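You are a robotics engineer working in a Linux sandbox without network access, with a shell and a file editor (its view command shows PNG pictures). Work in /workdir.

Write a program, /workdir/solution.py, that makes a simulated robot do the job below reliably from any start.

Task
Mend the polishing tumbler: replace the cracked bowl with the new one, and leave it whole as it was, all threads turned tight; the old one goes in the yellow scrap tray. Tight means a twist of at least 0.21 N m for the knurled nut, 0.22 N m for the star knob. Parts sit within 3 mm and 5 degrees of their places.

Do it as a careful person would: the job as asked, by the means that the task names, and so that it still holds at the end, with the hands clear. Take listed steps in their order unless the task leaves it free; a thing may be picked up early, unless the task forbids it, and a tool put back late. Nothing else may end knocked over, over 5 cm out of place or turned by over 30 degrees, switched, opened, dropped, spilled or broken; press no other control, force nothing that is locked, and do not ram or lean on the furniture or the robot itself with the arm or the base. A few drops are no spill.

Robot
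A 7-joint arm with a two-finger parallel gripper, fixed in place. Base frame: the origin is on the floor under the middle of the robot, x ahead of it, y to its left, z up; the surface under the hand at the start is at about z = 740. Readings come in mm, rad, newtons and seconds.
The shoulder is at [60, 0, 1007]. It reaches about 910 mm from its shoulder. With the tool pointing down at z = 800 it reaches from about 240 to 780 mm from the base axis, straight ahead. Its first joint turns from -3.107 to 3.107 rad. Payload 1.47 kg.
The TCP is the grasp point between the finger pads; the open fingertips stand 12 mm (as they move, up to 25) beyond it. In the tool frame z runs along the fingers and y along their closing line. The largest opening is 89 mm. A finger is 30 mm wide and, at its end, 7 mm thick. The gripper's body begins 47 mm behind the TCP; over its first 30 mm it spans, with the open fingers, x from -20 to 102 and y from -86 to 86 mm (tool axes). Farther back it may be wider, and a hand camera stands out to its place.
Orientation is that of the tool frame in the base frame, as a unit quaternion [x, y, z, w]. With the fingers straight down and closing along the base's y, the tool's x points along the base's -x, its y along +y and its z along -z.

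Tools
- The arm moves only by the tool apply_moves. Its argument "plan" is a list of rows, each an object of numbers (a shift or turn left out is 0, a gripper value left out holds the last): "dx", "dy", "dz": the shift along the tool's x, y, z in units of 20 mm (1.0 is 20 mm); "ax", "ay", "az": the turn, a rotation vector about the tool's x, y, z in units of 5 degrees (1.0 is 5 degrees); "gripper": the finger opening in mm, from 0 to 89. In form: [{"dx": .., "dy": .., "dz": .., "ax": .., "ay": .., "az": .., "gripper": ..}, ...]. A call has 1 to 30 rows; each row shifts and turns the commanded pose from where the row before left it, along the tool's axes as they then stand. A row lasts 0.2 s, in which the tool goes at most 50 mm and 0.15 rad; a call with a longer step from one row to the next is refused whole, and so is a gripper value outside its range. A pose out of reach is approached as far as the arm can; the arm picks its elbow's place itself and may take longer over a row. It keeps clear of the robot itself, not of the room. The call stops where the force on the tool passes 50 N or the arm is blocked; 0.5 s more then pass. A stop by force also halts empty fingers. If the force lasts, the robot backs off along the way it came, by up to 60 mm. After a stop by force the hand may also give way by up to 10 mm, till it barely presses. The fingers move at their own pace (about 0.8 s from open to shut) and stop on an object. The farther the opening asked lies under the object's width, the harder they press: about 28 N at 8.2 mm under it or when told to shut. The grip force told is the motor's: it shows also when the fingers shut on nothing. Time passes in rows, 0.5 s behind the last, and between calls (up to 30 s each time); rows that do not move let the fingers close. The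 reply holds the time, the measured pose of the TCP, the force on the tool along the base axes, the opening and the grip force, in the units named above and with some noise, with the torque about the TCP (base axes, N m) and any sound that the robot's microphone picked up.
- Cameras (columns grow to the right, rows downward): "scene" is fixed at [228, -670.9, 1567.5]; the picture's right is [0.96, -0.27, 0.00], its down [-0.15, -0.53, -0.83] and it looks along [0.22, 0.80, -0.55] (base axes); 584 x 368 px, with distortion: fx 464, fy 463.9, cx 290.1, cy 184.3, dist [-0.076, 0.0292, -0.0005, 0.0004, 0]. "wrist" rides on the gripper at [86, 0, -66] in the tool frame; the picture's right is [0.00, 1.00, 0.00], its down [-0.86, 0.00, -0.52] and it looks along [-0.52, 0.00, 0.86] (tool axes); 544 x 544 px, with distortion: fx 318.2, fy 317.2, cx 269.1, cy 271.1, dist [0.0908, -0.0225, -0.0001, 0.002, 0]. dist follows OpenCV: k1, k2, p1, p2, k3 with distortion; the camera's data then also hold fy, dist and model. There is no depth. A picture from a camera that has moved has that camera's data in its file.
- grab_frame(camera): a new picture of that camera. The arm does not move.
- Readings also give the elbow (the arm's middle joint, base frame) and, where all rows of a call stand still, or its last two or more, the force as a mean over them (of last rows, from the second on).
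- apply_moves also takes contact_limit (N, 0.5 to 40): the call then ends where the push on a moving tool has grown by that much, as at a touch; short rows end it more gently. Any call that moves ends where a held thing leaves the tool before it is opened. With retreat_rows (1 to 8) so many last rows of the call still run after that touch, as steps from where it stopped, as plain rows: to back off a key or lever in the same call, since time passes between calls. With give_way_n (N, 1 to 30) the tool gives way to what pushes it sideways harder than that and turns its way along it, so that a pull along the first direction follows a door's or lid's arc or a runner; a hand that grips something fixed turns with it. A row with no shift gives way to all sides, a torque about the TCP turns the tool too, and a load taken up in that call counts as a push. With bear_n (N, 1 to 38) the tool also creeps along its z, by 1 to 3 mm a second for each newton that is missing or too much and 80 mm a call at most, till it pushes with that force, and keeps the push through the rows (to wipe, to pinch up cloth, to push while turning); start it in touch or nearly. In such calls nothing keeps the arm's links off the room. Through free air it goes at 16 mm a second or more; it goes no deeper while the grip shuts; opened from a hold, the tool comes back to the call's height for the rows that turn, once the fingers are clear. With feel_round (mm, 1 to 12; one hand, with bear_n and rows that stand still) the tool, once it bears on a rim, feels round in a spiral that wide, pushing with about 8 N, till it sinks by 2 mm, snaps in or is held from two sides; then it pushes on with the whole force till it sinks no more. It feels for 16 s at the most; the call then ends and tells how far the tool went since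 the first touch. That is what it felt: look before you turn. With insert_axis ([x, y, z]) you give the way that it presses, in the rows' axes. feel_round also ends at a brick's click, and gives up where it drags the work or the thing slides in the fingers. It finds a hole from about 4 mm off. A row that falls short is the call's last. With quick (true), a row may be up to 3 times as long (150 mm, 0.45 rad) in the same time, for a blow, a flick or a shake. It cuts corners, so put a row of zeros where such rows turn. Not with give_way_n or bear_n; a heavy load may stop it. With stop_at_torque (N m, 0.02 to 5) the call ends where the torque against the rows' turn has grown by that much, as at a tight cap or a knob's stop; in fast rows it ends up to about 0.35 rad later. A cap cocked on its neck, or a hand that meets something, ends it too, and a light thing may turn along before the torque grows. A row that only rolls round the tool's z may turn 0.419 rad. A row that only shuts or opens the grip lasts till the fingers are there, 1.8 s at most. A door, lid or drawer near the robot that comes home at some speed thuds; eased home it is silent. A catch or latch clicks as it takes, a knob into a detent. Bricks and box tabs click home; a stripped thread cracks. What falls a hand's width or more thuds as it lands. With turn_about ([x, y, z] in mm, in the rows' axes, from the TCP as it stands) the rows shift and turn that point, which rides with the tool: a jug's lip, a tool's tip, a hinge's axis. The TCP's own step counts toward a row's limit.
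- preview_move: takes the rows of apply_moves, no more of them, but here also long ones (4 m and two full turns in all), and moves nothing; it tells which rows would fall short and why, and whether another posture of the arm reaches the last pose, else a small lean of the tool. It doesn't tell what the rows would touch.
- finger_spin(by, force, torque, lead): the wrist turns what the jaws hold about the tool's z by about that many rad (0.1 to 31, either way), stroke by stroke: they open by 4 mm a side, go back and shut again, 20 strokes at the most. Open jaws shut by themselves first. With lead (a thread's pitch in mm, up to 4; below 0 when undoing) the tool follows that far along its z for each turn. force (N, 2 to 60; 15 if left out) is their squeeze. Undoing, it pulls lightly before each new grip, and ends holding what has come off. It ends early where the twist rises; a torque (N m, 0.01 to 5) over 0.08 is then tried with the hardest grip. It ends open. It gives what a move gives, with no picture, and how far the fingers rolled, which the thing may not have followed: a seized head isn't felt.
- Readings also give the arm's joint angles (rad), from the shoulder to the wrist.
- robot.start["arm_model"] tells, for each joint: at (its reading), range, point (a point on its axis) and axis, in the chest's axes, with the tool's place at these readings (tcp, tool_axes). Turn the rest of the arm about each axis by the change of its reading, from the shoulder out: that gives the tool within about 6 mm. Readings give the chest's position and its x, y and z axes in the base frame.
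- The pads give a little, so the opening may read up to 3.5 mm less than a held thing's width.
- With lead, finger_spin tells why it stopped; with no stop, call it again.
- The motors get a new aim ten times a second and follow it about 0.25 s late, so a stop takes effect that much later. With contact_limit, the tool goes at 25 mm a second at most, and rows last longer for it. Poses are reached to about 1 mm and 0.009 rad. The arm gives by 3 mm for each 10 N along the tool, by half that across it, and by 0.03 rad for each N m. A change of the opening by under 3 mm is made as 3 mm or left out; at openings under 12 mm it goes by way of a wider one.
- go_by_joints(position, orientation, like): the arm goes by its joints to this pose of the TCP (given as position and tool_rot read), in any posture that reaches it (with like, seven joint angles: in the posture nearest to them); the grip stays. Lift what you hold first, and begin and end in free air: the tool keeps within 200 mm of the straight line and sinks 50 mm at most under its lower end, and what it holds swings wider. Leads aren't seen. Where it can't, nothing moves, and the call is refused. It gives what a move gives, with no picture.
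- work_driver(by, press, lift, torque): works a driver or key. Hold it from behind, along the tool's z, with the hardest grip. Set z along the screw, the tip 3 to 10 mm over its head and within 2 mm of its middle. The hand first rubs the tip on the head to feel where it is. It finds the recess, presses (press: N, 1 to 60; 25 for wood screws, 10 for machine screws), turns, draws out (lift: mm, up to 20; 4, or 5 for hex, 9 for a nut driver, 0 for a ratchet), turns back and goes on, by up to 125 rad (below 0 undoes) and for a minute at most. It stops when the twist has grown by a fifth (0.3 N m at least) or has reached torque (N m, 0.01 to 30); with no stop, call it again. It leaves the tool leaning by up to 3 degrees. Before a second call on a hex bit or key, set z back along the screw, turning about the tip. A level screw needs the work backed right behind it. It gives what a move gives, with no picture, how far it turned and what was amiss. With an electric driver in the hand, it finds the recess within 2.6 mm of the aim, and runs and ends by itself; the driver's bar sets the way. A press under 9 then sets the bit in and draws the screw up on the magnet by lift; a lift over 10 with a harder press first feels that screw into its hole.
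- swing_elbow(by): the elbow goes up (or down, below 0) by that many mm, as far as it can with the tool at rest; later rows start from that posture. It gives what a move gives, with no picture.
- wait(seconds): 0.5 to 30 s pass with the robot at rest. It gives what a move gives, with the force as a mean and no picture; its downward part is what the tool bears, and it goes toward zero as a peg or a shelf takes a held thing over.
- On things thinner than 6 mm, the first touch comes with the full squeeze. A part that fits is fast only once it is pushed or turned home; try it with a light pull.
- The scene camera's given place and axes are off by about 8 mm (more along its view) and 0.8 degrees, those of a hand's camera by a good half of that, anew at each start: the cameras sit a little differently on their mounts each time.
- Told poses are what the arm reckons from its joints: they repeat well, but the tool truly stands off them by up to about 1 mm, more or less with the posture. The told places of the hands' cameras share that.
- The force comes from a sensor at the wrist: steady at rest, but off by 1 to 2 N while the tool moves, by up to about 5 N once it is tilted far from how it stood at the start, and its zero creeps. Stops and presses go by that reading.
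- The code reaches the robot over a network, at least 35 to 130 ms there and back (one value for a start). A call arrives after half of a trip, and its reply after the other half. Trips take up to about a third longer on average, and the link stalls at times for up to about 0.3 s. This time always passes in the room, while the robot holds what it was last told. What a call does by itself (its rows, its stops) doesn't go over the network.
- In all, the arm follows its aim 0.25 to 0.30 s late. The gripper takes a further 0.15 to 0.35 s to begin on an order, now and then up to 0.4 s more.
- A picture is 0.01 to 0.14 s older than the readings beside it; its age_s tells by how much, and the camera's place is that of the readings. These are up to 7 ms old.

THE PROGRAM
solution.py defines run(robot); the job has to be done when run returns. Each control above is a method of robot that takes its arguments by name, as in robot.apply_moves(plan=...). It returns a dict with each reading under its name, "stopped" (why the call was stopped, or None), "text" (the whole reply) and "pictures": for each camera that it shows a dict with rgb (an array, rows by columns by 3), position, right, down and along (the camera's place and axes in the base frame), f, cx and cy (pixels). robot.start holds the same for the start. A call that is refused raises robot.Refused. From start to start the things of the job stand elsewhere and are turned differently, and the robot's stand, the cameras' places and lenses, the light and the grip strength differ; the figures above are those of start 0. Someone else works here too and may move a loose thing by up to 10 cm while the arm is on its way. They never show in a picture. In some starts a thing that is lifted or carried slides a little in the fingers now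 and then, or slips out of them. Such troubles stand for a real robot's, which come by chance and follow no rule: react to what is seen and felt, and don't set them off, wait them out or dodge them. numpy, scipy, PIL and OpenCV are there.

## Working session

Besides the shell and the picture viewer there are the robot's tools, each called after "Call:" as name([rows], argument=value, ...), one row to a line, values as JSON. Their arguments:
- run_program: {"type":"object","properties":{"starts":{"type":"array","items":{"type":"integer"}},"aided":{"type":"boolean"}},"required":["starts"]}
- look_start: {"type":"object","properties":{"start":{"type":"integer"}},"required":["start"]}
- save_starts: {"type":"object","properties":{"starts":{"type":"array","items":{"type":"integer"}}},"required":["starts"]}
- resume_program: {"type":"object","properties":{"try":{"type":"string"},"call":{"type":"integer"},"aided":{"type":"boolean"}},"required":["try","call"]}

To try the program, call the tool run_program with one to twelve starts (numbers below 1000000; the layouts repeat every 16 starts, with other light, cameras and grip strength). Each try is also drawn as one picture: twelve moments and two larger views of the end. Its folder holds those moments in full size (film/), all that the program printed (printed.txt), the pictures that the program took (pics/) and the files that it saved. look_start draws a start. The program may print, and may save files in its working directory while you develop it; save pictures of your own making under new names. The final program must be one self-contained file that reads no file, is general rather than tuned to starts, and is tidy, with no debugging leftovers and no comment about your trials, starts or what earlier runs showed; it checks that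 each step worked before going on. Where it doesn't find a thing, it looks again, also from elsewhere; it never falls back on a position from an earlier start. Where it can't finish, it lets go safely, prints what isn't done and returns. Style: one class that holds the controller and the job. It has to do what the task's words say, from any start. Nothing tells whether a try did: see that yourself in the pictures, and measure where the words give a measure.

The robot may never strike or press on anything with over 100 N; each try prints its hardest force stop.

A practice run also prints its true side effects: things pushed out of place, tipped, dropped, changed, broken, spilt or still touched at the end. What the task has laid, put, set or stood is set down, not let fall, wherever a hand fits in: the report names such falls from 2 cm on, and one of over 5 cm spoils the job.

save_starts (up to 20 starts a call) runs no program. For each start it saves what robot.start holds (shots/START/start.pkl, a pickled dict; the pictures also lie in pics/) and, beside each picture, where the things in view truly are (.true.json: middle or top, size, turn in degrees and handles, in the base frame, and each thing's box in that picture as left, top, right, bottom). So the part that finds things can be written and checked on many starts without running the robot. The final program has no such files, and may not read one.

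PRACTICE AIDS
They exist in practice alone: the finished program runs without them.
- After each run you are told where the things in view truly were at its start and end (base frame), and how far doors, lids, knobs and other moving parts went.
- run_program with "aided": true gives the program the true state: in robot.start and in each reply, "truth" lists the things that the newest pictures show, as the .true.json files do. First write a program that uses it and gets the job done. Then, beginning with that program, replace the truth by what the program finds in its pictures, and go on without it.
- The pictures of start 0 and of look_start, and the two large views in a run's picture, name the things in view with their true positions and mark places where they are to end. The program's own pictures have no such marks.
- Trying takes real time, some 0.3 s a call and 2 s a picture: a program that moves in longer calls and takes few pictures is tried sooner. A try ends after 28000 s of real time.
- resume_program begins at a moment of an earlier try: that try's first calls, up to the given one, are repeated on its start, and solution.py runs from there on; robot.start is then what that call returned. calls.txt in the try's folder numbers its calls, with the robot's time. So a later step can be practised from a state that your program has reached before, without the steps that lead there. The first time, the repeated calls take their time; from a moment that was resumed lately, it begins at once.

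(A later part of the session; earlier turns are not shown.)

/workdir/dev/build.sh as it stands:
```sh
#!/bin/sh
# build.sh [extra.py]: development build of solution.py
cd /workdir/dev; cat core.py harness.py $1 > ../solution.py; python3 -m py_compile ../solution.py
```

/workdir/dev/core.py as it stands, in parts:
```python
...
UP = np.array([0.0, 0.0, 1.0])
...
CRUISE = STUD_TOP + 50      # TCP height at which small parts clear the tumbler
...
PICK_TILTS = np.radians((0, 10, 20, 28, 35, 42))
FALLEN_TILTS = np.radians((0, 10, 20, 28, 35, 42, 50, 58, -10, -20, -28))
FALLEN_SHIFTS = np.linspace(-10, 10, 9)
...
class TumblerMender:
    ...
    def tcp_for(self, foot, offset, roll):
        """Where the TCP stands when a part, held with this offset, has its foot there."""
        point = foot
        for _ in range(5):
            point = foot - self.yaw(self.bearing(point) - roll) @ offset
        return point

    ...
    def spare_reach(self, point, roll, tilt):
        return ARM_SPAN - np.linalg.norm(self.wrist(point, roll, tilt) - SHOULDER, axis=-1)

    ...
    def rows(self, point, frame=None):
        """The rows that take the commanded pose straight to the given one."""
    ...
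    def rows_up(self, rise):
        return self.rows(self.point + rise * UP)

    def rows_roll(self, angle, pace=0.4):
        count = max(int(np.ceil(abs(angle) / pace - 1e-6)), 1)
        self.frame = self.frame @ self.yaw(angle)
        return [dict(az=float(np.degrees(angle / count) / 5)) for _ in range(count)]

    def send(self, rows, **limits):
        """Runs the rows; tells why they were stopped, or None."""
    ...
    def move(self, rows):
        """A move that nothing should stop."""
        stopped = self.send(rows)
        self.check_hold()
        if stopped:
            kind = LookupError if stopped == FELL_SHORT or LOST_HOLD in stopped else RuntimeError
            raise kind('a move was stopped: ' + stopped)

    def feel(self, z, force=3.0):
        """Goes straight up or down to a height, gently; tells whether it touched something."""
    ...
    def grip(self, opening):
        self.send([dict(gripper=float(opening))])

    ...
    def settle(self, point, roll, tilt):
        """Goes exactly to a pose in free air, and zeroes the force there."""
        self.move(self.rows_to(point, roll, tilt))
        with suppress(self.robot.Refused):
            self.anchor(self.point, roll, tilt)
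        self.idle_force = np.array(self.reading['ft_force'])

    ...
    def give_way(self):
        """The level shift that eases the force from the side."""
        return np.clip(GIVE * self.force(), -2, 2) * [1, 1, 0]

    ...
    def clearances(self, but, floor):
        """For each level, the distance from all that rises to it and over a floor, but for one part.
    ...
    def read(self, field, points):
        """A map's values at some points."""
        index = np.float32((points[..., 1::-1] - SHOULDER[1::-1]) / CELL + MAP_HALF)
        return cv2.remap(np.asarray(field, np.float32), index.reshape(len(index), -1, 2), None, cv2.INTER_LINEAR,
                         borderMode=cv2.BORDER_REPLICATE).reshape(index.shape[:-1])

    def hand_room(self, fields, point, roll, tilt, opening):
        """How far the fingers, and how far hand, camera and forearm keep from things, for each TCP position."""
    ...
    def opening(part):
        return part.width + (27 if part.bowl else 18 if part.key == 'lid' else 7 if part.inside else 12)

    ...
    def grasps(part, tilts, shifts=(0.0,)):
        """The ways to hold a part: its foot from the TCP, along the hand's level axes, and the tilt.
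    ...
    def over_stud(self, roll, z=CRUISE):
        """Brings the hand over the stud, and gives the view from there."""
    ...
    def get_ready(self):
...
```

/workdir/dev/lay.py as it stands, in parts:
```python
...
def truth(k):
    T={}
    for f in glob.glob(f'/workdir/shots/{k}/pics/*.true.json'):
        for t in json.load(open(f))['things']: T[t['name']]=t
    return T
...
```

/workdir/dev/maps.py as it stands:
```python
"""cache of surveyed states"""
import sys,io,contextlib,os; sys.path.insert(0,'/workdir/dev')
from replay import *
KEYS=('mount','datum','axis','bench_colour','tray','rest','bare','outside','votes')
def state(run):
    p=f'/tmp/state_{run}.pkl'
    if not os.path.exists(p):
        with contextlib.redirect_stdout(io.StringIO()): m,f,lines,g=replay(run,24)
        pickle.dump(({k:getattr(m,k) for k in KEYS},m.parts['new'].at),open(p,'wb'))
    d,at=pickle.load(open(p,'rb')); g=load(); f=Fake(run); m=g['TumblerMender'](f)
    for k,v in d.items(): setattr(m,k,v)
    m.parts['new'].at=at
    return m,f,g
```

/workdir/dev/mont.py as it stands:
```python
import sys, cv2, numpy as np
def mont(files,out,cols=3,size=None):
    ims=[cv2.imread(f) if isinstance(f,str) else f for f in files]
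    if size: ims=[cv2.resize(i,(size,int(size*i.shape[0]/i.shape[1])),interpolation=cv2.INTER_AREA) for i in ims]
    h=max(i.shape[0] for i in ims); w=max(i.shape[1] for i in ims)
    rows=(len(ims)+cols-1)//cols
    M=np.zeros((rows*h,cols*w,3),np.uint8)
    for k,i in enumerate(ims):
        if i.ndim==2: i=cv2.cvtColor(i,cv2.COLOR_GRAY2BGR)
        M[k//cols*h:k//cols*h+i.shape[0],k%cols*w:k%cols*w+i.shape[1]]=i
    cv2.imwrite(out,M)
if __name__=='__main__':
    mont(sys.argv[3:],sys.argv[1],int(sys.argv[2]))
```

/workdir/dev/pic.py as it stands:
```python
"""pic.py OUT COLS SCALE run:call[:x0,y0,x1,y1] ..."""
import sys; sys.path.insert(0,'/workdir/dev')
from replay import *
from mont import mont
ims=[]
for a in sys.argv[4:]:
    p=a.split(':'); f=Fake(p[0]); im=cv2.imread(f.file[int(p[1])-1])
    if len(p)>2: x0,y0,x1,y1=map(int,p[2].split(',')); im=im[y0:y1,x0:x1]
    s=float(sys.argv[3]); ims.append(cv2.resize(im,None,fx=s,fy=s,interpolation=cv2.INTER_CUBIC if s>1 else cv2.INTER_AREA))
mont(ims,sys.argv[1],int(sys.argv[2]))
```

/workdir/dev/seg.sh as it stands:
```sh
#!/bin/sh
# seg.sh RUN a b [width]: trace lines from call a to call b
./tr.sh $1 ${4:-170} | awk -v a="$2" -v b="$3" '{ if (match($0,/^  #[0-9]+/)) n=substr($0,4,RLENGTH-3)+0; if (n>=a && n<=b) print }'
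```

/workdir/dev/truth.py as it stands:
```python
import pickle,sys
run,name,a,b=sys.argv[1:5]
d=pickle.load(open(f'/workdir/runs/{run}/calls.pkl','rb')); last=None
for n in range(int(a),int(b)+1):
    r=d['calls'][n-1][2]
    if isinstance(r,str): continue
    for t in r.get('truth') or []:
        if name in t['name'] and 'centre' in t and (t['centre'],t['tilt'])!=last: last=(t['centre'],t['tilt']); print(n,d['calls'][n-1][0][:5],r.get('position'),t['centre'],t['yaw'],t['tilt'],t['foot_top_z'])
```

```bash
cd /workdir/dev; ./seg.sh 049_start206 40 62 150 | head -40; python3 truth.py 049_start206 "star knob" 40 70; python3 mkres.py 049_start206 44 "P['knob'].fallen=True"
```

```text
  #40 apply27  t100.1 p[431.6,420.4,964.0] F[2.5,1.2,-4.5] Tz0.03 g37.8 j7 -2.176  
  #41 apply27  t107.5 p[432.0,420.9,968.3] F[0.1,0.5,-0.1] Tz0.0 g37.1 j7 -2.18  
  #42 apply1 cl5.0 t108.4 p[431.8,420.7,975.2] F[0.1,0.4,-0.3] Tz0.01 g37.1 j7 -2.18  
 feel (974.30,5.00) -> False err [-0.13,-0.3,0.23]
  #43 apply1 cl5.0 t109.2 p[431.8,420.7,981.4] F[0.1,0.5,-0.5] Tz0.0 g37.1 j7 -2.18  
 feel (980.50,5.00) -> False err [-0.13,-0.3,0.24]
 slide (980.50,4) -> True 
 choose (knob,arr,(([0.0,0.0,-26.5],0.00)),arr) -> {score=98.08 foot=[582.0,474.0,740.0] point=[582.0,474.0,766.5] room=21.09 roll=-0.30 tilt=0.00 off
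  #44 apply21  t114.8 p[581.4,474.3,847.1] F[0.0,0.2,0.0] Tz0.0 g0.0 j7 -0.353 stopped in row 21: the held thing left the tool; the command heard: thu
!! lay_aside: LookupError('the star knob slipped from the fingers')
 unwind () -> None 
  #45 apply1  t116.4 p[581.5,474.3,847.1] F[0.0,0.1,0.0] Tz0.0 g49.9 j7 -0.353  
  #46 apply11  t119.3 p[388.3,373.6,1016.1] F[-0.6,0.8,-0.3] Tz-0.04 g49.9 j7 0.021  
  #47 apply1  t120.9 p[388.9,374.0,1016.3] F[0.0,0.3,-0.2] Tz0.0 g89.0 j7 0.017  
  #48 pic
 spot (view,lid,[430.73,421.06,889.0],120) -> {foot=[430.7,420.94,889.0] score=0.96} 
 spot (view,knob,[430.73,421.06,931.0],5) -> None 
  #49 apply1  t121.9 p[388.9,374.0,1016.3] F[0.1,0.5,-0.2] Tz0.0 g89.0 j7 0.017  
  #50 apply1  t122.7 p[388.9,374.0,1016.3] F[0.1,0.4,-0.1] Tz0.0 g89.0 j7 0.017  
  #51 pic
 spot (view,knob,[430.73,421.06,900.0],65) -> None 
 patch (view,knob,[430.73,421.06,900.0],65) -> None 
  #52 apply4  t124.3 p[535.0,432.3,1016.1] F[0.5,0.4,0.1] Tz0.01 g89.0 j7 -0.056  
  #53 apply1  t125.1 p[534.9,431.9,1016.5] F[0.1,0.2,-0.4] Tz0.0 g89.0 j7 -0.054  
  #54 pic
 spot (view,knob,[581.4,474.3,740.0],150) -> {foot=[636.16,600.85,740.0] score=0.99} 
 patch (view,knob,[581.4,474.3,740.0],150) -> {foot=[638.35,594.77,740.0] score=0.61 heading=None} 
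  #55 apply3  t127.4 p[577.7,540.3,1018.2] F[0.3,0.4,0.1] Tz0.01 g89.0 j7 -0.037  
  #56 apply1  t129.0 p[577.7,540.5,1017.0] F[0.0,0.4,-0.2] Tz-0.01 g89.0 j7 -0.037  
  #57 pic
 spot (view,knob,[636.16,600.85,740.0],25) -> {foot=[635.92,600.95,740.0] score=0.99} 
 patch (view,knob,[636.16,600.85,740.0],25) -> {foot=[639.96,599.48,740.0] score=0.70 heading=None} 
 search (knob) -> None 
  #58 apply1  t131.0 p[577.7,540.5,1017.1] F[0.0,0.3,-0.1] Tz0.0 g49.9 j7 -0.037  
 choose (knob,[639.96,599.48,740.0],(([0.0,0.0,-26.5],0.00),([4.17,0.0,- -> None 
 choose (knob,[639.96,599.48,740.0],(([-10.0,0.0,-26.5],0.00),([-7.5,0.0,-> None 
 choose (knob,[639.96,599.48,740.0],(([-10.0,0.0,-26.5],0.00),([-7.5,0.0,-> None 
!! pick_up: LookupError('the star knob is out of reach')
== transfer (fibre,lay_aside)
 unwind () -> None 
40 apply [431.6, 420.4, 964.0] [431.0, 421.0, 947.0] 121.0 0 [937.0, 957.0]
41 apply [432.0, 420.9, 968.3] [431.0, 421.0, 951.0] 13.0 0 [941.0, 961.0]
42 apply [431.8, 420.7, 975.2] [431.0, 421.0, 958.0] 13.0 0 [948.0, 968.0]
43 apply [431.8, 420.7, 981.4] [431.0, 421.0, 964.0] 13.0 0 [954.0, 974.0]
44 apply [581.4, 474.3, 847.1] [642.0, 601.0, 752.0] -113.0 13 [737.0, 767.0]
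45 apply [581.5, 474.3, 847.1] [636.0, 601.0, 750.0] -105.0 0 [740.0, 760.0]at 44: apply_moves
```

Call:
resume_program(try="049_start206", call=44, aided=true)

```text
start 206: the program ran to its end; ended at 1104 s after 517 calls; force stops 0; side effects: none; picture: runs/053_start206/film.png
truly, at the start (base frame, mm): tumbler base middle [431.0, 421.0, 843.0], turned -97.0 degrees; new bowl middle [494.0, 645.0, 775.0], turned -87.0 degrees; tumbler lid middle [431.0, 421.0, 907.0], turned -97.0 degrees; red fibre washer middle [431.0, 421.0, 928.0], turned -97.0 degrees; star knob middle [431.0, 421.0, 941.0], turned -97.0 degrees; cracked bowl middle [431.0, 421.0, 860.0], turned -97.0 degrees; yellow scrap tray top [490.0, 209.0, 744.0], turned 89.0 degrees; ribbed washer rest middle [338.0, 210.0, 746.0], turned -90.0 degrees
truly, at the end (base frame, mm): tumbler base middle [431.0, 421.0, 843.0], turned -97.0 degrees; new bowl middle [516.0, 571.0, 775.0], turned -170.0 degrees; rubber cushion middle [340.0, 209.0, 757.0], turned -82.0 degrees; thick steel washer middle [340.0, 162.0, 755.0], turned 174.0 degrees; tumbler lid middle [332.0, 576.0, 758.0], turned -80.0 degrees; red fibre washer middle [340.0, 256.0, 756.0], turned -8.0 degrees; knurled nut middle [583.0, 474.0, 748.0], turned -12.0 degrees; star knob middle [636.0, 601.0, 750.0], turned -105.0 degrees; cracked bowl middle [491.0, 209.0, 779.0], turned -38.0 degrees; tumbler leaflet middle [776.0, 413.0, 873.0], turned -85.0 degrees; bore cleaner bottle middle [572.0, 824.0, 790.0], turned -90.0 degrees; grease pot middle [646.0, 856.0, 772.0], turned -90.0 degrees; small oil bottle middle [570.0, 900.0, 785.0], turned -90.0 degrees; yellow scrap tray middle [490.0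, 209.0, 752.0], turned -91.0 degrees
the star knob is out of reach; stripping the stud to get at it
the star knob is out of reach; trying again
the star knob is out of reach; trying again
the star knob is out of reach; trying again
the star knob is out of reach; trying again
the star knob is out of reach; trying again
the star knob is out of reach; trying again
the star knob is out of reach; trying again
the star knob is out of reach; trying again
the star knob is out of reach; trying again
the star knob is out of reach; trying again
the star knob is out of reach; trying again
the star knob is out of reach; trying again
the star knob is out of reach; trying again
the star knob is out of reach; trying again
the star knob is out of reach; trying again
Stopped: the star knob could not be moved. Not done: fit the new bowl, fit the rubber cushion, fit the steel washer, fit the knurled nut, fit the lid, fit the fibre washer, fit the star knob.
t 1103.7 calls 517
```

```bash
cd /workdir/dev; cat > /tmp/k4.py <<'E'
import sys; sys.path.insert(0,'/workdir/dev')
from maps import *
m,f,g=state('049_start206'); UP=g['UP']
p=m.parts['knob']; p.on_stud=False; p.fallen=True; p.at=np.array([640,599.5,740.])
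F=m.clearances(p,740.)
print('clear',[round(float(m.read(x,p.at[None])[0])) for x in F])
for off,t in m.grasps(p,np.radians([28,35,42,50,58,66])):
    row=[]
    for roll in (-2.1,-1.5,-.8,0,.8,1.5,2.1):
        pt=m.tcp_for(p.at[None],off,roll)
        row.append((round(float(min(m.spare_reach(pt,roll,t),m.spare_reach(pt+20*UP,roll,t))[0])),*m.hand_room(F,pt,roll,t,m.opening(p))[:,0].round().astype(int).tolist()))
    print(round(np.degrees(t)),row)
E
python3 /tmp/k4.py; python3 pic.py /tmp/a.png 2 0.9 049_start206:54 049_start206:57
```

```text
clear [14, 14, 18, 40, 46, 64, 86, 115, 145]
28 [(-186, 4, -60), (-115, -18, -49), (-38, -21, -22), (-3, -19, -55), (-38, -3, -26), (-115, -11, -12), (-186, -20, -8)]
35 [(-204, 4, -75), (-117, -18, -68), (-24, -21, -22), (17, -18, -82), (-24, -4, -45), (-117, -11, -30), (-204, -18, -13)]
42 [(-222, 4, -92), (-121, -18, -88), (-13, -21, -34), (32, -15, -91), (-13, -1, -55), (-121, -11, -48), (-222, -16, -29)]
50 [(-243, 3, -115), (-126, -19, -110), (-2, -21, -50), (44, -13, -132), (-2, 1, -77), (-126, -9, -70), (-243, -16, -60)]
58 [(-263, 3, -140), (-133, -19, -131), (4, -21, -64), (49, -10, -163), (4, 5, -96), (-133, -7, -93), (-263, -15, -96)]
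66 [(-281, 2, -172), (-140, -20, -153), (8, -21, -73), (45, -8, -173), (8, 8, -119), (-140, -4, -119), (-281, -15, -113)]
```

View /tmp/a.png

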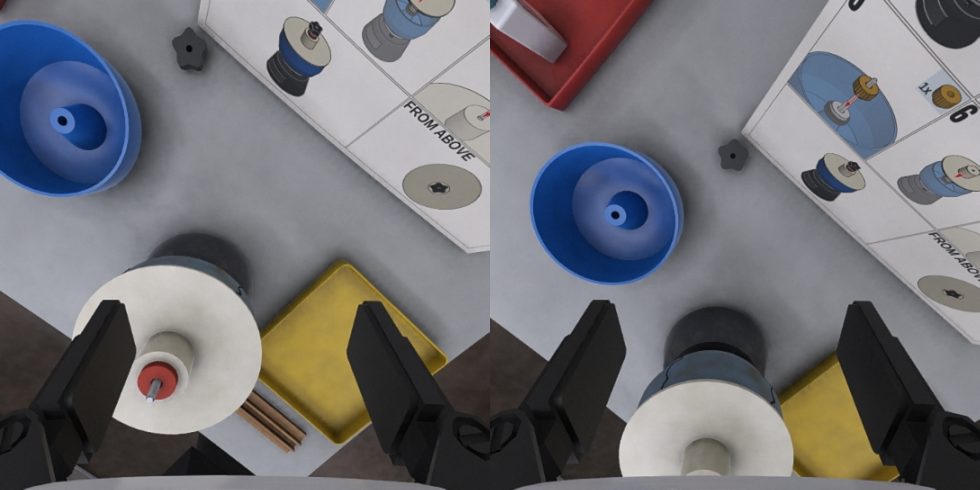

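```bash
cd /workdir/dev; sed -i 's/(0, 10, 20, 28, 35, 42, 50, 58, -10, -20, -28)/(0, 10, 20, 28, 35, 42, -10, -20, -28)/' core.py; cp core.py core_v9.py; cat ../runs/048_start203/printed.txt; python3 - <<'E'
def L(r):
    c=[l.split() for l in open(f'/workdir/runs/{r}/calls.txt') if l[0].isdigit()]
    t=[float(x[1]) for x in c]; return [(int(x[0]),x[3][:1] if x[3][0]!='g' else x[3][:2],round(b-a,1)) for x,a,b in zip(c,[0]+t,t)]
a=L('048_start203'); print(len(a))
print(' '.join(f'{n}{k}{d}' if k=='gr' or k=='f' else f'{d}' for n,k,d in a[85:] if True).replace('gr0.1',':').replace('gr0.0',':'))
E
```

```text
The tumbler is mended.
322
86: 0.9 0.8 3.8 1.2 0.9 3.8 7.4 7.6 7.5 7.4 7.2 7.2 7.7 7.4 0.9 2.8 6.8 104: 1.0 3.0 1.6 1.2 1.0 0.9 3.4 112: 0.9 0.9 4.0 1.4 0.8 3.6 4.4 120: 1.0 2.8 1.7 1.4 1.0 1.2 3.3 128: 1.3 0.8 4.3 1.9 0.8 4.0 4.9 136: 1.0 2.8 1.5 1.3 1.0 1.2 6.7 1.0 145: 1.9 0.8 4.1 1.5 0.9 5.8 4.2 153: 1.2 2.8 1.7 1.4 1.0 1.8 3.9 161: 1.8 4.4 4.7 165: 1.7 0.8 3.8 2.2 0.8 3.5 172: 0.8 0.9 5.9 1.2 1.1 2.4 1.3 180: 1.3 5.0 183: 0.9 0.9 3.7 2.3 0.8 5.4 190: 1.1 0.8 3.8 1.2 1.2 196: 1.0 3.2 199: 0.9 0.8 3.8 1.8 0.9 4.2 206: 1.1 0.8 4.0 1.3 1.2 212: 0.8 3.6 215: 0.9 0.9 3.7 1.3 0.9 6.7 222: 1.0 0.8 3.5 1.2 2.0 3.3 4.9 3.7 5.0 3.6 5.3 3.6 4.8 3.3 4.9 3.5 4.9 3.2 5.0 3.6 5.0 2.5 245f12.6 1.0 1.4 1.8 1.0 1.6 3.7 252: 1.0 0.8 3.7 2.0 1.0 3.0 259: 0.9 0.8 3.6 1.2 1.0 1.3 1.0 267: 1.2 3.0 270: 0.9 0.9 3.7 1.2 0.9 3.8 277: 1.7 1.7 2.2 1.2 1.1 283: 1.3 4.3 286: 0.9 0.8 3.8 1.4 1.0 6.8 1.7 294: 0.9 0.9 1.6 1.5 2.6 3.2 5.3 3.6 5.6 4.9 4.9 3.2 5.3 4.9 5.7 4.1 5.1 4.0 5.6 3.6 5.6 2.6 317f13.5 0.8 1.7 1.8 0.9 1.2
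```

```bash
cd /workdir; cat > solution.py <<'E'
def run(robot):
    print([l for l in robot.start['text'].split('\n') if 'stop' in l])
E
```

```text
(no output)
```

Call:
resume_program(try="048_start203", call=213)

```text
start 203: the program ran to its end; ended at 466 s after 0 calls; force stops 0; side effects: none; picture: runs/054_start203/film.png
truly, at the start (base frame, mm): tumbler base middle [361.0, 514.0, 843.0], turned -52.0 degrees; new bowl middle [481.0, 738.0, 775.0], turned -75.0 degrees; tumbler lid middle [361.0, 514.0, 907.0], turned -52.0 degrees; red fibre washer middle [361.0, 514.0, 928.0], turned -52.0 degrees; star knob middle [361.0, 514.0, 941.0], turned -52.0 degrees; cracked bowl middle [361.0, 514.0, 860.0], turned -52.0 degrees; yellow scrap tray top [498.0, 295.0, 744.0], turned 90.0 degrees
truly, at the end (base frame, mm): tumbler base middle [361.0, 514.0, 843.0], turned -52.0 degrees; new bowl middle [361.0, 514.0, 860.0], turned -75.0 degrees; rubber cushion middle [361.0, 514.0, 875.0], turned 146.0 degrees; thick steel washer middle [361.0, 513.0, 881.0], turned -50.0 degrees; tumbler lid middle [546.0, 510.0, 758.0], turned -65.0 degrees; red fibre washer middle [339.0, 308.0, 756.0], turned -64.0 degrees; knurled nut middle [630.0, 429.0, 748.0], turned -42.0 degrees; star knob middle [654.0, 353.0, 750.0], turned -148.0 degrees; cracked bowl middle [499.0, 297.0, 779.0], turned 5.0 degrees; yellow scrap tray top [498.0, 295.0, 744.0], turned 90.0 degrees; ribbed washer rest middle [338.0, 310.0, 746.0], turned -90.0 degrees; yellow scrap tray middle [498.0, 295.0, 752.0], turned -90.0 degrees; tumbler leaflet middle [771.0, 589.0, 873.0], turned -76.0 degrees
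[]
```

Call:
resume_program(try="048_start203", call=316)

```text
start 203: the program ran to its end; ended at 738 s after 0 calls; force stops 1, the hardest at 50 N; side effects: tumbler knob is still touched; picture: runs/055_start203/film.png
truly, at the start (base frame, mm): tumbler base middle [361.0, 514.0, 843.0], turned -52.0 degrees; new bowl middle [481.0, 738.0, 775.0], turned -75.0 degrees; tumbler lid middle [361.0, 514.0, 907.0], turned -52.0 degrees; red fibre washer middle [361.0, 514.0, 928.0], turned -52.0 degrees; star knob middle [361.0, 514.0, 941.0], turned -52.0 degrees; cracked bowl middle [361.0, 514.0, 860.0], turned -52.0 degrees; yellow scrap tray top [498.0, 295.0, 744.0], turned 90.0 degrees
truly, at the end (base frame, mm): tumbler base middle [361.0, 513.0, 843.0], turned -52.0 degrees; new bowl middle [360.0, 514.0, 860.0], turned -75.0 degrees; tumbler lid middle [361.0, 514.0, 907.0], turned -77.0 degrees; red fibre washer middle [360.0, 514.0, 928.0], turned -21.0 degrees; star knob middle [361.0, 513.0, 941.0], turned 56.0 degrees; cracked bowl middle [499.0, 297.0, 779.0], turned 5.0 degrees; yellow scrap tray top [498.0, 295.0, 744.0], turned 90.0 degrees; ribbed washer rest middle [338.0, 310.0, 746.0], turned -90.0 degrees; yellow scrap tray middle [498.0, 295.0, 752.0], turned -90.0 degrees; tumbler leaflet middle [771.0, 589.0, 873.0], turned -76.0 degrees
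['stops so far: 1, the hardest at 50 N', 'stopped in row 7: the torque grew by the amount asked; the commanded pose is now the measured one']
```

```bash
cd /workdir; cat solution.py; cmp dev/core.py dev/core_v9.py && echo same
```

```text
def run(robot):
    print([l for l in robot.start['text'].split('\n') if 'stop' in l])
same
```

Call:
resume_program(try="048_start203", call=299)

```text
start 203: the program ran to its end; ended at 660 s after 0 calls; force stops 1, the hardest at 50 N; side effects: tumbler knob is still touched; picture: runs/056_start203/film.png
truly, at the start (base frame, mm): tumbler base middle [361.0, 514.0, 843.0], turned -52.0 degrees; new bowl middle [481.0, 738.0, 775.0], turned -75.0 degrees; tumbler lid middle [361.0, 514.0, 907.0], turned -52.0 degrees; red fibre washer middle [361.0, 514.0, 928.0], turned -52.0 degrees; star knob middle [361.0, 514.0, 941.0], turned -52.0 degrees; cracked bowl middle [361.0, 514.0, 860.0], turned -52.0 degrees; yellow scrap tray top [498.0, 295.0, 744.0], turned 90.0 degrees
truly, at the end (base frame, mm): tumbler base middle [361.0, 513.0, 843.0], turned -52.0 degrees; new bowl middle [360.0, 514.0, 860.0], turned -75.0 degrees; tumbler lid middle [361.0, 514.0, 907.0], turned -77.0 degrees; red fibre washer middle [360.0, 513.0, 928.0], turned -52.0 degrees; star knob middle [361.0, 513.0, 947.0], turned 59.0 degrees; cracked bowl middle [499.0, 297.0, 779.0], turned 5.0 degrees; yellow scrap tray top [498.0, 295.0, 744.0], turned 90.0 degrees; ribbed washer rest middle [338.0, 310.0, 746.0], turned -90.0 degrees; yellow scrap tray middle [498.0, 295.0, 752.0], turned -90.0 degrees; tumbler leaflet middle [771.0, 589.0, 873.0], turned -76.0 degrees
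['stops so far: 1, the hardest at 50 N']
```

Call:
resume_program(try="048_start203", call=245)

```text
start 203: the program ran to its end; ended at 575 s after 0 calls; force stops 0; side effects: none; picture: runs/057_start203/film.png
truly, at the start (base frame, mm): tumbler base middle [361.0, 514.0, 843.0], turned -52.0 degrees; new bowl middle [481.0, 738.0, 775.0], turned -75.0 degrees; tumbler lid middle [361.0, 514.0, 907.0], turned -52.0 degrees; red fibre washer middle [361.0, 514.0, 928.0], turned -52.0 degrees; star knob middle [361.0, 514.0, 941.0], turned -52.0 degrees; cracked bowl middle [361.0, 514.0, 860.0], turned -52.0 degrees; yellow scrap tray top [498.0, 295.0, 744.0], turned 90.0 degrees
truly, at the end (base frame, mm): tumbler base middle [361.0, 514.0, 843.0], turned -52.0 degrees; new bowl middle [360.0, 514.0, 860.0], turned -75.0 degrees; rubber cushion middle [361.0, 514.0, 875.0], turned 146.0 degrees; thick steel washer middle [361.0, 513.0, 881.0], turned -50.0 degrees; tumbler lid middle [546.0, 510.0, 758.0], turned -65.0 degrees; red fibre washer middle [339.0, 308.0, 756.0], turned -64.0 degrees; knurled nut middle [361.0, 514.0, 892.0], turned 40.0 degrees; star knob middle [654.0, 353.0, 750.0], turned -148.0 degrees; cracked bowl middle [499.0, 297.0, 779.0], turned 5.0 degrees; yellow scrap tray top [498.0, 295.0, 744.0], turned 90.0 degrees; ribbed washer rest middle [338.0, 310.0, 746.0], turned -90.0 degrees; yellow scrap tray middle [498.0, 295.0, 752.0], turned -90.0 degrees; tumbler leaflet middle [771.0, 589.0, 873.0], turned -76.0 degrees
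['stopped: the twist at the wrist rose to the torque asked for']
```

Call:
resume_program(try="048_start203", call=279)

```text
start 203: the program ran to its end; ended at 626 s after 0 calls; force stops 1, the hardest at 50 N; side effects: tumbler seal is still touched; picture: runs/058_start203/film.png
truly, at the start (base frame, mm): tumbler base middle [361.0, 514.0, 843.0], turned -52.0 degrees; new bowl middle [481.0, 738.0, 775.0], turned -75.0 degrees; tumbler lid middle [361.0, 514.0, 907.0], turned -52.0 degrees; red fibre washer middle [361.0, 514.0, 928.0], turned -52.0 degrees; star knob middle [361.0, 514.0, 941.0], turned -52.0 degrees; cracked bowl middle [361.0, 514.0, 860.0], turned -52.0 degrees; yellow scrap tray top [498.0, 295.0, 744.0], turned 90.0 degrees
truly, at the end (base frame, mm): tumbler base middle [361.0, 513.0, 843.0], turned -52.0 degrees; new bowl middle [360.0, 514.0, 860.0], turned -75.0 degrees; tumbler lid middle [361.0, 514.0, 907.0], turned -77.0 degrees; red fibre washer middle [361.0, 514.0, 957.0], turned -52.0 degrees; star knob middle [654.0, 353.0, 750.0], turned -148.0 degrees; cracked bowl middle [499.0, 297.0, 779.0], turned 5.0 degrees; yellow scrap tray top [498.0, 295.0, 744.0], turned 90.0 degrees; ribbed washer rest middle [338.0, 310.0, 746.0], turned -90.0 degrees; yellow scrap tray middle [498.0, 295.0, 752.0], turned -90.0 degrees; tumbler leaflet middle [771.0, 589.0, 873.0], turned -76.0 degrees
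['stops so far: 1, the hardest at 50 N']
```

```bash
cd /workdir; sed -n 246,299p runs/048_start203/calls.txt | awk '{printf "%s:%s:%s ", $1,$2,substr($4,1,2)}'
```

```text
246:576.1:ap 247:577.5:ap 248:579.3:ap 249:580.3:ap 250:581.9:ap 251:585.6:ap 252:585.6:gr 253:586.6:ap 254:587.4:go 255:591.1:ap 256:593.1:ap 257:594.1:ap 258:597.1:ap 259:597.2:gr 260:598.1:ap 261:598.9:go 262:602.5:ap 263:603.7:ap 264:604.7:ap 265:606.0:ap 266:607.0:ap 267:607.1:gr 268:608.3:ap 269:611.3:ap 270:611.4:gr 271:612.3:ap 272:613.2:go 273:616.9:ap 274:618.1:ap 275:619.0:ap 276:622.8:ap 277:622.9:gr 278:624.6:ap 279:626.3:go 280:628.5:ap 281:629.7:ap 282:630.8:ap 283:630.8:gr 284:632.1:ap 285:636.4:ap 286:636.5:gr 287:637.4:ap 288:638.2:go 289:642.0:ap 290:643.4:ap 291:644.4:ap 292:651.2:ap 293:652.9:ap 294:653.0:gr 295:653.9:ap 296:654.8:go 297:656.4:ap 298:657.9:ap 299:660.5:ap 
```

Call:
resume_program(try="048_start203", call=264)

```text
start 203: the program ran to its end; ended at 605 s after 0 calls; force stops 1, the hardest at 50 N; side effects: tumbler lid is still touched; picture: runs/059_start203/film.png
truly, at the start (base frame, mm): tumbler base middle [361.0, 514.0, 843.0], turned -52.0 degrees; new bowl middle [481.0, 738.0, 775.0], turned -75.0 degrees; tumbler lid middle [361.0, 514.0, 907.0], turned -52.0 degrees; red fibre washer middle [361.0, 514.0, 928.0], turned -52.0 degrees; star knob middle [361.0, 514.0, 941.0], turned -52.0 degrees; cracked bowl middle [361.0, 514.0, 860.0], turned -52.0 degrees; yellow scrap tray top [498.0, 295.0, 744.0], turned 90.0 degrees
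truly, at the end (base frame, mm): tumbler base middle [361.0, 513.0, 843.0], turned -52.0 degrees; new bowl middle [360.0, 514.0, 860.0], turned -75.0 degrees; tumbler lid middle [361.0, 515.0, 913.0], turned -78.0 degrees; red fibre washer middle [339.0, 308.0, 756.0], turned -64.0 degrees; star knob middle [654.0, 353.0, 750.0], turned -148.0 degrees; cracked bowl middle [499.0, 297.0, 779.0], turned 5.0 degrees; yellow scrap tray top [498.0, 295.0, 744.0], turned 90.0 degrees; ribbed washer rest middle [338.0, 310.0, 746.0], turned -90.0 degrees; yellow scrap tray middle [498.0, 295.0, 752.0], turned -90.0 degrees; tumbler leaflet middle [771.0, 589.0, 873.0], turned -76.0 degrees
['stops so far: 1, the hardest at 50 N']
```

```bash
cd /workdir; cat > solution.py <<'E'
def run(robot):
    r=robot.start
    print([l for l in r['text'].split('\n') if 'stop' in l], r['position'], r['ft_force'], r['finger_gap'], r['joint angles'])
E
```

```text
(no output)
```

Call:
resume_program(try="048_start203", call=262)

```text
start 203: the program ran to its end; ended at 602 s after 0 calls; force stops 1, the hardest at 50 N; side effects: tumbler lid is still touched; picture: runs/060_start203/film.png
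truly, at the start (base frame, mm): tumbler base middle [361.0, 514.0, 843.0], turned -52.0 degrees; new bowl middle [481.0, 738.0, 775.0], turned -75.0 degrees; tumbler lid middle [361.0, 514.0, 907.0], turned -52.0 degrees; red fibre washer middle [361.0, 514.0, 928.0], turned -52.0 degrees; star knob middle [361.0, 514.0, 941.0], turned -52.0 degrees; cracked bowl middle [361.0, 514.0, 860.0], turned -52.0 degrees; yellow scrap tray top [498.0, 295.0, 744.0], turned 90.0 degrees
truly, at the end (base frame, mm): tumbler base middle [361.0, 513.0, 843.0], turned -52.0 degrees; new bowl middle [360.0, 514.0, 860.0], turned -75.0 degrees; tumbler lid middle [361.0, 515.0, 912.0], turned -78.0 degrees; red fibre washer middle [339.0, 308.0, 756.0], turned -64.0 degrees; star knob middle [654.0, 353.0, 750.0], turned -148.0 degrees; cracked bowl middle [499.0, 297.0, 779.0], turned 5.0 degrees; yellow scrap tray top [498.0, 295.0, 744.0], turned 90.0 degrees; ribbed washer rest middle [338.0, 310.0, 746.0], turned -90.0 degrees; yellow scrap tray middle [498.0, 295.0, 752.0], turned -90.0 degrees; tumbler leaflet middle [771.0, 589.0, 873.0], turned -76.0 degrees
['stops so far: 1, the hardest at 50 N', 'stopped in row 2: the force on the tool passed its limit at 50 N (the readings are from after the stop); the commanded pose is now the measured one'] [358.9, 511.3, 930.8] [-0.3, -1.3, 0.4] 42.0 [0.705, 0.333, 0.379, 1.796, -0.168, 0.86, 0.119]
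```

```bash
cd /workdir; grep -n "finger_spin" runs/048_start200/calls.txt; tail -1 runs/048_start200/calls.txt; cat runs/048_start200/printed.txt; python3 - <<'E'
import cv2,glob,sys
sys.path.insert(0,'/workdir/dev')
from mont import mont
fs=sorted(glob.glob('/workdir/runs/048_start200/film/*.png')); print([f.split('/')[-1] for f in fs], cv2.imread(fs[0]).shape)
def L(r):
    c=[l.split() for l in open(f'/workdir/runs/{r}/calls.txt') if l[0].isdigit()]
    t=[float(x[1]) for x in c]; return [(int(x[0]),x[3][:1] if x[3][0]!='g' else x[3][:2],round(b-a,1)) for x,a,b in zip(c,[0]+t,t)]
a=L('048_start200')
print(' '.join(f'{n}{k}{d}' if k=='gr' or k=='f' else f'{d}' for n,k,d in a[24:]).replace('gr0.1',':').replace('gr0.0',':'))
E
```

```text
245:245 573.9 s finger_spin
314:314 728.1 s finger_spin
317:317 751.1 s finger_spin
322 757.8 s apply_moves
The tumbler is mended.
['00_0s.png', '01_23s.png', '02_64s.png', '03_94s.png', '04_125s.png', '05_179s.png', '06_229s.png', '07_324s.png', '08_406s.png', '09_509s.png', '10_709s.png', '11_758s.png'] (400, 640, 3)
2.7 0.9 27: 0.9 0.9 1.8 2.0 0.9 3.8 7.5 7.4 7.5 7.4 7.5 7.4 7.7 7.4 1.0 0.9 7.2 2.8 46: 0.9 2.9 1.6 1.5 1.1 1.2 4.0 54: 0.9 0.8 2.2 1.5 0.8 1.8 3.7 62: 1.0 2.9 1.5 1.5 1.0 1.5 4.1 70: 1.7 0.9 3.1 2.0 0.9 3.2 3.5 78: 1.0 2.9 1.6 1.3 1.2 1.2 4.1 86: 0.9 0.9 3.7 1.5 0.9 3.8 7.4 7.5 7.3 7.2 7.4 7.5 7.2 7.7 0.9 2.8 5.1 104: 1.1 2.9 1.6 1.3 1.0 0.9 3.8 112: 1.0 0.8 4.0 1.5 0.8 3.7 4.3 120: 1.0 2.9 1.6 1.2 1.1 1.2 4.1 128: 1.3 1.1 4.3 1.8 0.9 4.0 5.1 136: 1.0 2.9 1.5 1.5 1.0 1.9 6.6 1.7 145: 1.3 0.8 4.2 1.4 0.9 5.8 4.0 153: 1.0 2.9 1.5 1.5 1.0 1.7 3.9 161: 1.8 4.3 164: 1.0 0.8 3.8 1.6 1.0 5.0 171: 0.9 0.9 5.9 1.3 1.0 1.7 1.2 179: 1.3 2.5 182: 1.0 0.9 3.7 1.3 0.8 5.5 189: 0.9 0.9 3.7 1.5 1.2 195: 1.3 4.0 198: 1.0 0.8 3.8 1.3 0.8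 4.3 205: 0.9 0.9 4.0 1.2 1.3 211: 0.9 3.5 214: 0.9 0.9 3.8 1.4 1.0 6.9 0.8 222: 1.0 0.9 3.5 1.3 2.2 4.1 4.8 3.2 5.0 3.7 4.9 3.3 5.2 3.3 4.8 4.0 5.0 3.3 5.0 2.8 5.0 2.1 245f12.5 0.9 1.6 1.8 0.8 1.5 3.6 252: 1.0 0.8 3.8 2.0 0.8 3.1 259: 0.9 0.8 3.7 1.3 1.0 1.5 1.0 267: 1.3 2.8 270: 0.9 0.9 3.8 1.4 0.9 3.6 277: 0.9 0.9 2.3 1.2 1.1 283: 1.2 2.8 286: 0.9 0.9 3.8 1.8 0.8 5.9 293: 1.0 0.8 1.7 1.4 2.9 4.0 5.5 3.0 5.5 4.0 4.8 3.6 5.0 4.4 5.5 4.1 4.9 4.0 5.8 2.5 314f7.1 4.9 3.2 317f14.9 0.9 2.0 1.9 0.9 1.0
```

```bash
cd /workdir; cat > solution.py <<'E'
def run(robot):
    r=robot.start
    print([l for l in r['text'].split('\n') if 'stop' in l or 'roll' in l], r['position'], r['ft_force'], r['ft_torque'], r['finger_gap'])
E
python3 - <<'E'
import cv2,glob,sys
sys.path.insert(0,'/workdir/dev')
from mont import mont
fs=sorted(glob.glob('/workdir/runs/048_start200/film/*.png'))
E
```

```text
(no output)
```

Call:
resume_program(try="048_start200", call=314)

```text
start 200: the program ran to its end; ended at 728 s after 0 calls; force stops 0; side effects: none; picture: runs/061_start200/film.png
truly, at the start (base frame, mm): tumbler base middle [422.0, 303.0, 843.0], turned -108.0 degrees; new bowl middle [510.0, 531.0, 775.0], turned -91.0 degrees; tumbler lid middle [422.0, 303.0, 907.0], turned -108.0 degrees; red fibre washer middle [422.0, 303.0, 928.0], turned -108.0 degrees; star knob middle [422.0, 303.0, 941.0], turned -108.0 degrees; cracked bowl middle [422.0, 303.0, 860.0], turned -108.0 degrees; yellow scrap tray top [548.0, 95.0, 744.0], turned 90.0 degrees; ribbed washer rest middle [388.0, 110.0, 746.0], turned -90.0 degrees; yellow scrap tray middle [548.0, 95.0, 752.0], turned -90.0 degrees
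truly, at the end (base frame, mm): tumbler base middle [422.0, 303.0, 843.0], turned -108.0 degrees; new bowl middle [423.0, 303.0, 860.0], turned 175.0 degrees; tumbler lid middle [423.0, 303.0, 907.0], turned -109.0 degrees; red fibre washer middle [423.0, 304.0, 928.0], turned -108.0 degrees; star knob middle [422.0, 303.0, 941.0], turned 67.0 degrees; cracked bowl middle [548.0, 94.0, 779.0], turned -55.0 degrees; ribbed washer rest middle [388.0, 110.0, 746.0], turned -90.0 degrees; yellow scrap tray middle [548.0, 95.0, 752.0], turned -90.0 degrees; tumbler leaflet middle [822.0, 290.0, 873.0], turned -72.0 degrees
['fingers rolled: 1.501'] [421.8, 303.8, 957.8] [-0.5, 0.0, 1.1] [-0.01, -0.07, 0.01] 55.5
```

Call:
resume_program(try="048_start200", call=316)

```text
start 200: the program ran to its end; ended at 736 s after 0 calls; force stops 0; side effects: tumbler knob is still touched; picture: runs/062_start200/film.png
truly, at the start (base frame, mm): tumbler base middle [422.0, 303.0, 843.0], turned -108.0 degrees; new bowl middle [510.0, 531.0, 775.0], turned -91.0 degrees; tumbler lid middle [422.0, 303.0, 907.0], turned -108.0 degrees; red fibre washer middle [422.0, 303.0, 928.0], turned -108.0 degrees; star knob middle [422.0, 303.0, 941.0], turned -108.0 degrees; cracked bowl middle [422.0, 303.0, 860.0], turned -108.0 degrees; yellow scrap tray top [548.0, 95.0, 744.0], turned 90.0 degrees; ribbed washer rest middle [388.0, 110.0, 746.0], turned -90.0 degrees; yellow scrap tray middle [548.0, 95.0, 752.0], turned -90.0 degrees
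truly, at the end (base frame, mm): tumbler base middle [422.0, 303.0, 843.0], turned -108.0 degrees; new bowl middle [423.0, 303.0, 860.0], turned 175.0 degrees; tumbler lid middle [423.0, 303.0, 907.0], turned -109.0 degrees; red fibre washer middle [423.0, 304.0, 928.0], turned -108.0 degrees; star knob middle [422.0, 303.0, 941.0], turned -108.0 degrees; cracked bowl middle [548.0, 94.0, 779.0], turned -55.0 degrees; ribbed washer rest middle [388.0, 110.0, 746.0], turned -90.0 degrees; yellow scrap tray middle [548.0, 95.0, 752.0], turned -90.0 degrees; tumbler leaflet middle [822.0, 290.0, 873.0], turned -72.0 degrees
['stopped in row 9: the torque grew by the amount asked; the commanded pose is now the measured one'] [421.8, 303.5, 957.5] [0.2, 0.8, 2.5] [-0.31, 0.2, -0.07] 37.4
```

```bash
cd /workdir/dev; cat x_tight.py; grep -h "finge" ../runs/04[23]*/trace.txt | sed 's/.*Tz/Tz/' | cut -c1-150 | sort | uniq -c | sort -rn | head -20
```

```text
def job(m):
    """practice only: reads the twist that undoes nut and knob"""
    screw0=m.screw_tight
    def screw_tight(part):
        screw0(part)
        yaw=lambda: m.robot.truth[part.name]['yaw']
        y0=yaw(); m.grip(0); out=[f"grip {(yaw()-y0+180)%360-180:.0f}/{m.reading['ft_torque'][2]}"]
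        for k in range(7):
            m.send(m.rows_roll(-0.08)); out.append(f"{(yaw()-y0+180)%360-180:.0f}/{-m.reading['ft_torque'][2]}")
        out.append('|')
        for k in range(8):
            m.send(m.rows_roll(0.08)); d=(yaw()-y0+180)%360-180
            if d<12: out.append(f"{d:.0f}/{m.reading['ft_torque'][2]}")
            if d<=0: break
        print(part.key,*out)
        m.reading=m.robot.finger_spin(by=1.5,force=25.0,torque=TIGHT,lead=PITCH); m.take_aim()
    m.screw_tight=screw_tight
    m.mend()
      1 Tz0.01 g54.7 j7 0.894 the twist at the wrist rose to the torque asked for fingers rolled: 0.122 | strokes: 2
      1 Tz0.01 g54.7 j7 0.586 the twist at the wrist rose to the torque asked for fingers rolled: 0.157 | strokes: 2
      1 Tz0.01 g54.7 j7 0.541 the twist at the wrist rose to the torque asked for fingers rolled: 0.244 | strokes: 2
      1 Tz0.01 g41.2 j7 0.682 the twist at the wrist rose to the torque asked for fingers rolled: 0.017 | strokes: 2
      1 Tz0.01 g41.2 j7 0.574 the twist at the wrist rose to the torque asked for fingers rolled: 0.017 | strokes: 2
      1 Tz0.01 g41.2 j7 0.244 the twist at the wrist rose to the torque asked for fingers rolled: 0.0 | strokes: 2
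      1 Tz0.01 g41.1 j7 0.618 the twist at the wrist rose to the torque asked for fingers rolled: 0.175 | strokes: 2
      1 Tz0.01 g41.0 j7 0.506 the twist at the wrist rose to the torque asked for fingers rolled: 0.157 | strokes: 2
      1 Tz0.0 g56.7 j7 0.66 the twist at the wrist rose to the torque asked for fingers rolled: 0.017 | strokes: 2
      1 Tz0.0 g56.5 j7 0.564 the twist at the wrist rose to the torque asked for fingers rolled: 0.175 | strokes: 2
      1 Tz0.0 g56.3 j7 -0.157 the twist at the wrist rose to the torque asked for fingers rolled: 0.157 | strokes: 2
      1 Tz0.0 g56.1 j7 0.614 the twist at the wrist rose to the torque asked for fingers rolled: 0.175 | strokes: 2
      1 Tz0.0 g55.4 j7 0.799 the twist at the wrist rose to the torque asked for fingers rolled: 0.175 | strokes: 2
      1 Tz0.0 g54.9 j7 1.543  fingers rolled: 1.501 | strokes: 2
      1 Tz0.0 g54.9 j7 -0.557  fingers rolled: 1.501 | strokes: 2
      1 Tz0.0 g54.8 j7 0.838 the twist at the wrist rose to the torque asked for fingers rolled: 0.332 | strokes: 2
      1 Tz0.0 g54.8 j7 0.339 the twist at the wrist rose to the torque asked for fingers rolled: 0.017 | strokes: 2
      1 Tz0.0 g54.7 j7 0.918 the twist at the wrist rose to the torque asked for fingers rolled: 0.436 | strokes: 2
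      1 Tz0.0 g54.7 j7 0.442 the twist at the wrist rose to the torque asked for fingers rolled: 0.122 | strokes: 2
      1 Tz0.0 g41.3 j7 0.595 the twist at the wrist rose to the torque asked for fingers rolled: 0.175 | strokes: 2
```

Call:
resume_program(try="048_start200", call=317)

```text
start 200: the program ran to its end; ended at 751 s after 0 calls; force stops 0; side effects: none; picture: runs/063_start200/film.png
truly, at the start (base frame, mm): tumbler base middle [422.0, 303.0, 843.0], turned -108.0 degrees; new bowl middle [510.0, 531.0, 775.0], turned -91.0 degrees; tumbler lid middle [422.0, 303.0, 907.0], turned -108.0 degrees; red fibre washer middle [422.0, 303.0, 928.0], turned -108.0 degrees; star knob middle [422.0, 303.0, 941.0], turned -108.0 degrees; cracked bowl middle [422.0, 303.0, 860.0], turned -108.0 degrees; yellow scrap tray top [548.0, 95.0, 744.0], turned 90.0 degrees; ribbed washer rest middle [388.0, 110.0, 746.0], turned -90.0 degrees; yellow scrap tray middle [548.0, 95.0, 752.0], turned -90.0 degrees
truly, at the end (base frame, mm): tumbler base middle [421.0, 302.0, 843.0], turned -119.0 degrees; new bowl middle [422.0, 302.0, 860.0], turned 165.0 degrees; tumbler lid middle [422.0, 302.0, 907.0], turned -119.0 degrees; red fibre washer middle [421.0, 303.0, 928.0], turned -118.0 degrees; star knob middle [421.0, 302.0, 941.0], turned -151.0 degrees; cracked bowl middle [548.0, 94.0, 779.0], turned -55.0 degrees; ribbed washer rest middle [388.0, 110.0, 746.0], turned -90.0 degrees; yellow scrap tray middle [548.0, 95.0, 752.0], turned -90.0 degrees; tumbler leaflet middle [822.0, 290.0, 873.0], turned -72.0 degrees
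['fingers rolled: 0.646', 'stopped: the twist at the wrist rose to the torque asked for'] [420.3, 303.2, 957.6] [-0.2, 0.0, 0.6] [-0.01, -0.02, 0.01] 54.8
```

```bash
cd /workdir/runs; for d in $(grep -l "^nut grip\|^knob grip" */printed.txt | xargs -n1 dirname); do echo "$d $(grep -m1 '^TIGHT' $d/solution.py | cut -c1-14)"; grep "^nut grip\|^knob grip" $d/printed.txt | cut -c1-170; done; for r in 042_start64 043_start70 045* 046* 047_start100; do for d in $r; do echo $d $(grep -m1 '^TIGHT' $d/solution.py | cut -c1-14); done; done
```

```text
045_start80 TIGHT = 0.30  
nut grip 0/-0.01 4/0.12 9/0.14 14/0.08 18/0.03 23/0.03 28/-0.0 32/-0.0 | 10/0.2 5/0.25 1/0.35 -2/0.36
knob grip 0/0.21 0/0.23 0/0.3 5/0.33 9/0.21 14/0.09 18/0.19 23/0.15 | 10/0.3 6/0.43 2/0.45 -3/0.33
045_start81 TIGHT = 0.30  
nut grip 0/-0.06 4/0.2 8/0.16 13/0.12 18/0.07 22/0.05 27/0.06 32/0.02 | 9/0.18 5/0.25 2/0.3 -1/0.38
knob grip 0/-0.01 4/0.31 9/0.22 13/0.2 18/0.14 22/0.09 27/0.04 32/0.03 | 10/0.22 5/0.26 1/0.26 -2/0.61
045_start82 TIGHT = 0.30  
nut grip 0/-0.01 4/0.21 9/0.13 14/0.1 18/0.09 23/0.06 27/0.04 32/0.03 |
knob grip 0/0.1 4/0.19 9/0.04 13/0.13 18/0.01 22/0.07 27/0.02 32/0.05 | 9/0.18 5/0.2 1/0.21 -4/0.2
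045_start83 TIGHT = 0.30  
nut grip 0/-0.04 4/0.21 8/0.14 13/0.11 18/0.01 22/0.05 27/0.02 32/0.03 | 8/0.21 4/0.28 0/0.27
knob grip 0/0.28 0/0.29 0/0.29 5/0.39 9/0.02 14/0.19 18/0.22 23/0.05 | 10/0.25 5/0.31 1/0.36 -3/0.59
045_start84 TIGHT = 0.30  
nut grip 0/-0.07 4/0.16 9/0.11 13/0.02 18/0.06 23/0.03 27/0.03 32/0.01 | 9/0.17 4/0.23 1/0.3 -2/0.34
knob grip 0/0.14 4/0.15 9/0.07 14/0.09 18/0.1 23/-0.05 27/0.05 32/0.01 | 10/0.16 5/0.26 1/0.1 -3/0.31
045_start85 TIGHT = 0.30  
nut grip 0/-0.01 4/0.27 9/0.19 14/0.12 18/0.07 23/0.04 27/0.04 32/0.04 | 9/0.19 5/0.21 1/0.31 -2/0.36
knob grip 0/0.07 4/0.22 8/0.15 13/0.12 17/0.09 22/0.05 26/0.01 31/0.03 | 9/0.17 4/0.23 0/0.26
045_start87 TIGHT = 0.30  
nut grip 0/-0.1 4/0.24 8/0.04 13/0.14 18/0.09 22/0.06 27/0.05 31/0.04 | 9/0.22 6/0.25 2/0.34 -1/0.42
knob grip 0/-0.04 4/0.23 9/0.2 13/0.16 18/0.12 23/-0.06 27/0.07 32/0.03 | 10/0.14 5/0.26 1/0.34 -3/0.23
042_start64 TIGHT = 0.30
043_start70 TIGHT = 0.30
045_start80 TIGHT = 0.30
045_start81 TIGHT = 0.30
045_start82 TIGHT = 0.30
045_start83 TIGHT = 0.30
045_start84 TIGHT = 0.30
045_start85 TIGHT = 0.30
045_start86 TIGHT = 0.30
045_start87 TIGHT = 0.30
046_start86 TIGHT = 0.30
047_start100 TIGHT = 0.34
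```

```bash
cd /workdir/dev; cat > x_base.py <<'E'

def job(m):
    """practice only: the twist at which the base turns on the bench"""
    m.get_ready()
    p=m.parts['knob']
    yaw=lambda n: m.robot.truth[n]['yaw']
    m.grip(m.opening(p)); m.over_stud(-1.0)
    m.settle([*m.axis,CRUISE-8],-1.0,0.0); m.feel(p.seat+p.hold,4.0); m.grip(0)
    m.move(m.rows(m.point+m.give_way()))
    b0,k0=yaw('tumbler base'),yaw('star knob'); out=[]
    w=lambda a:(a+180)%360-180
    for k in range(14):
        m.send(m.rows_roll(0.08)); b=w(b0-yaw('tumbler base'))
        out.append(f"{w(k0-yaw('star knob'))-b:.0f},{b:.0f}/{-m.reading['ft_torque'][2]*-1}")
        if b>9: break
    print(*out)
    m.grip(60); m.move(m.rows_up(40))
E
./build.sh x_base.py
```

```text
(no output)
```

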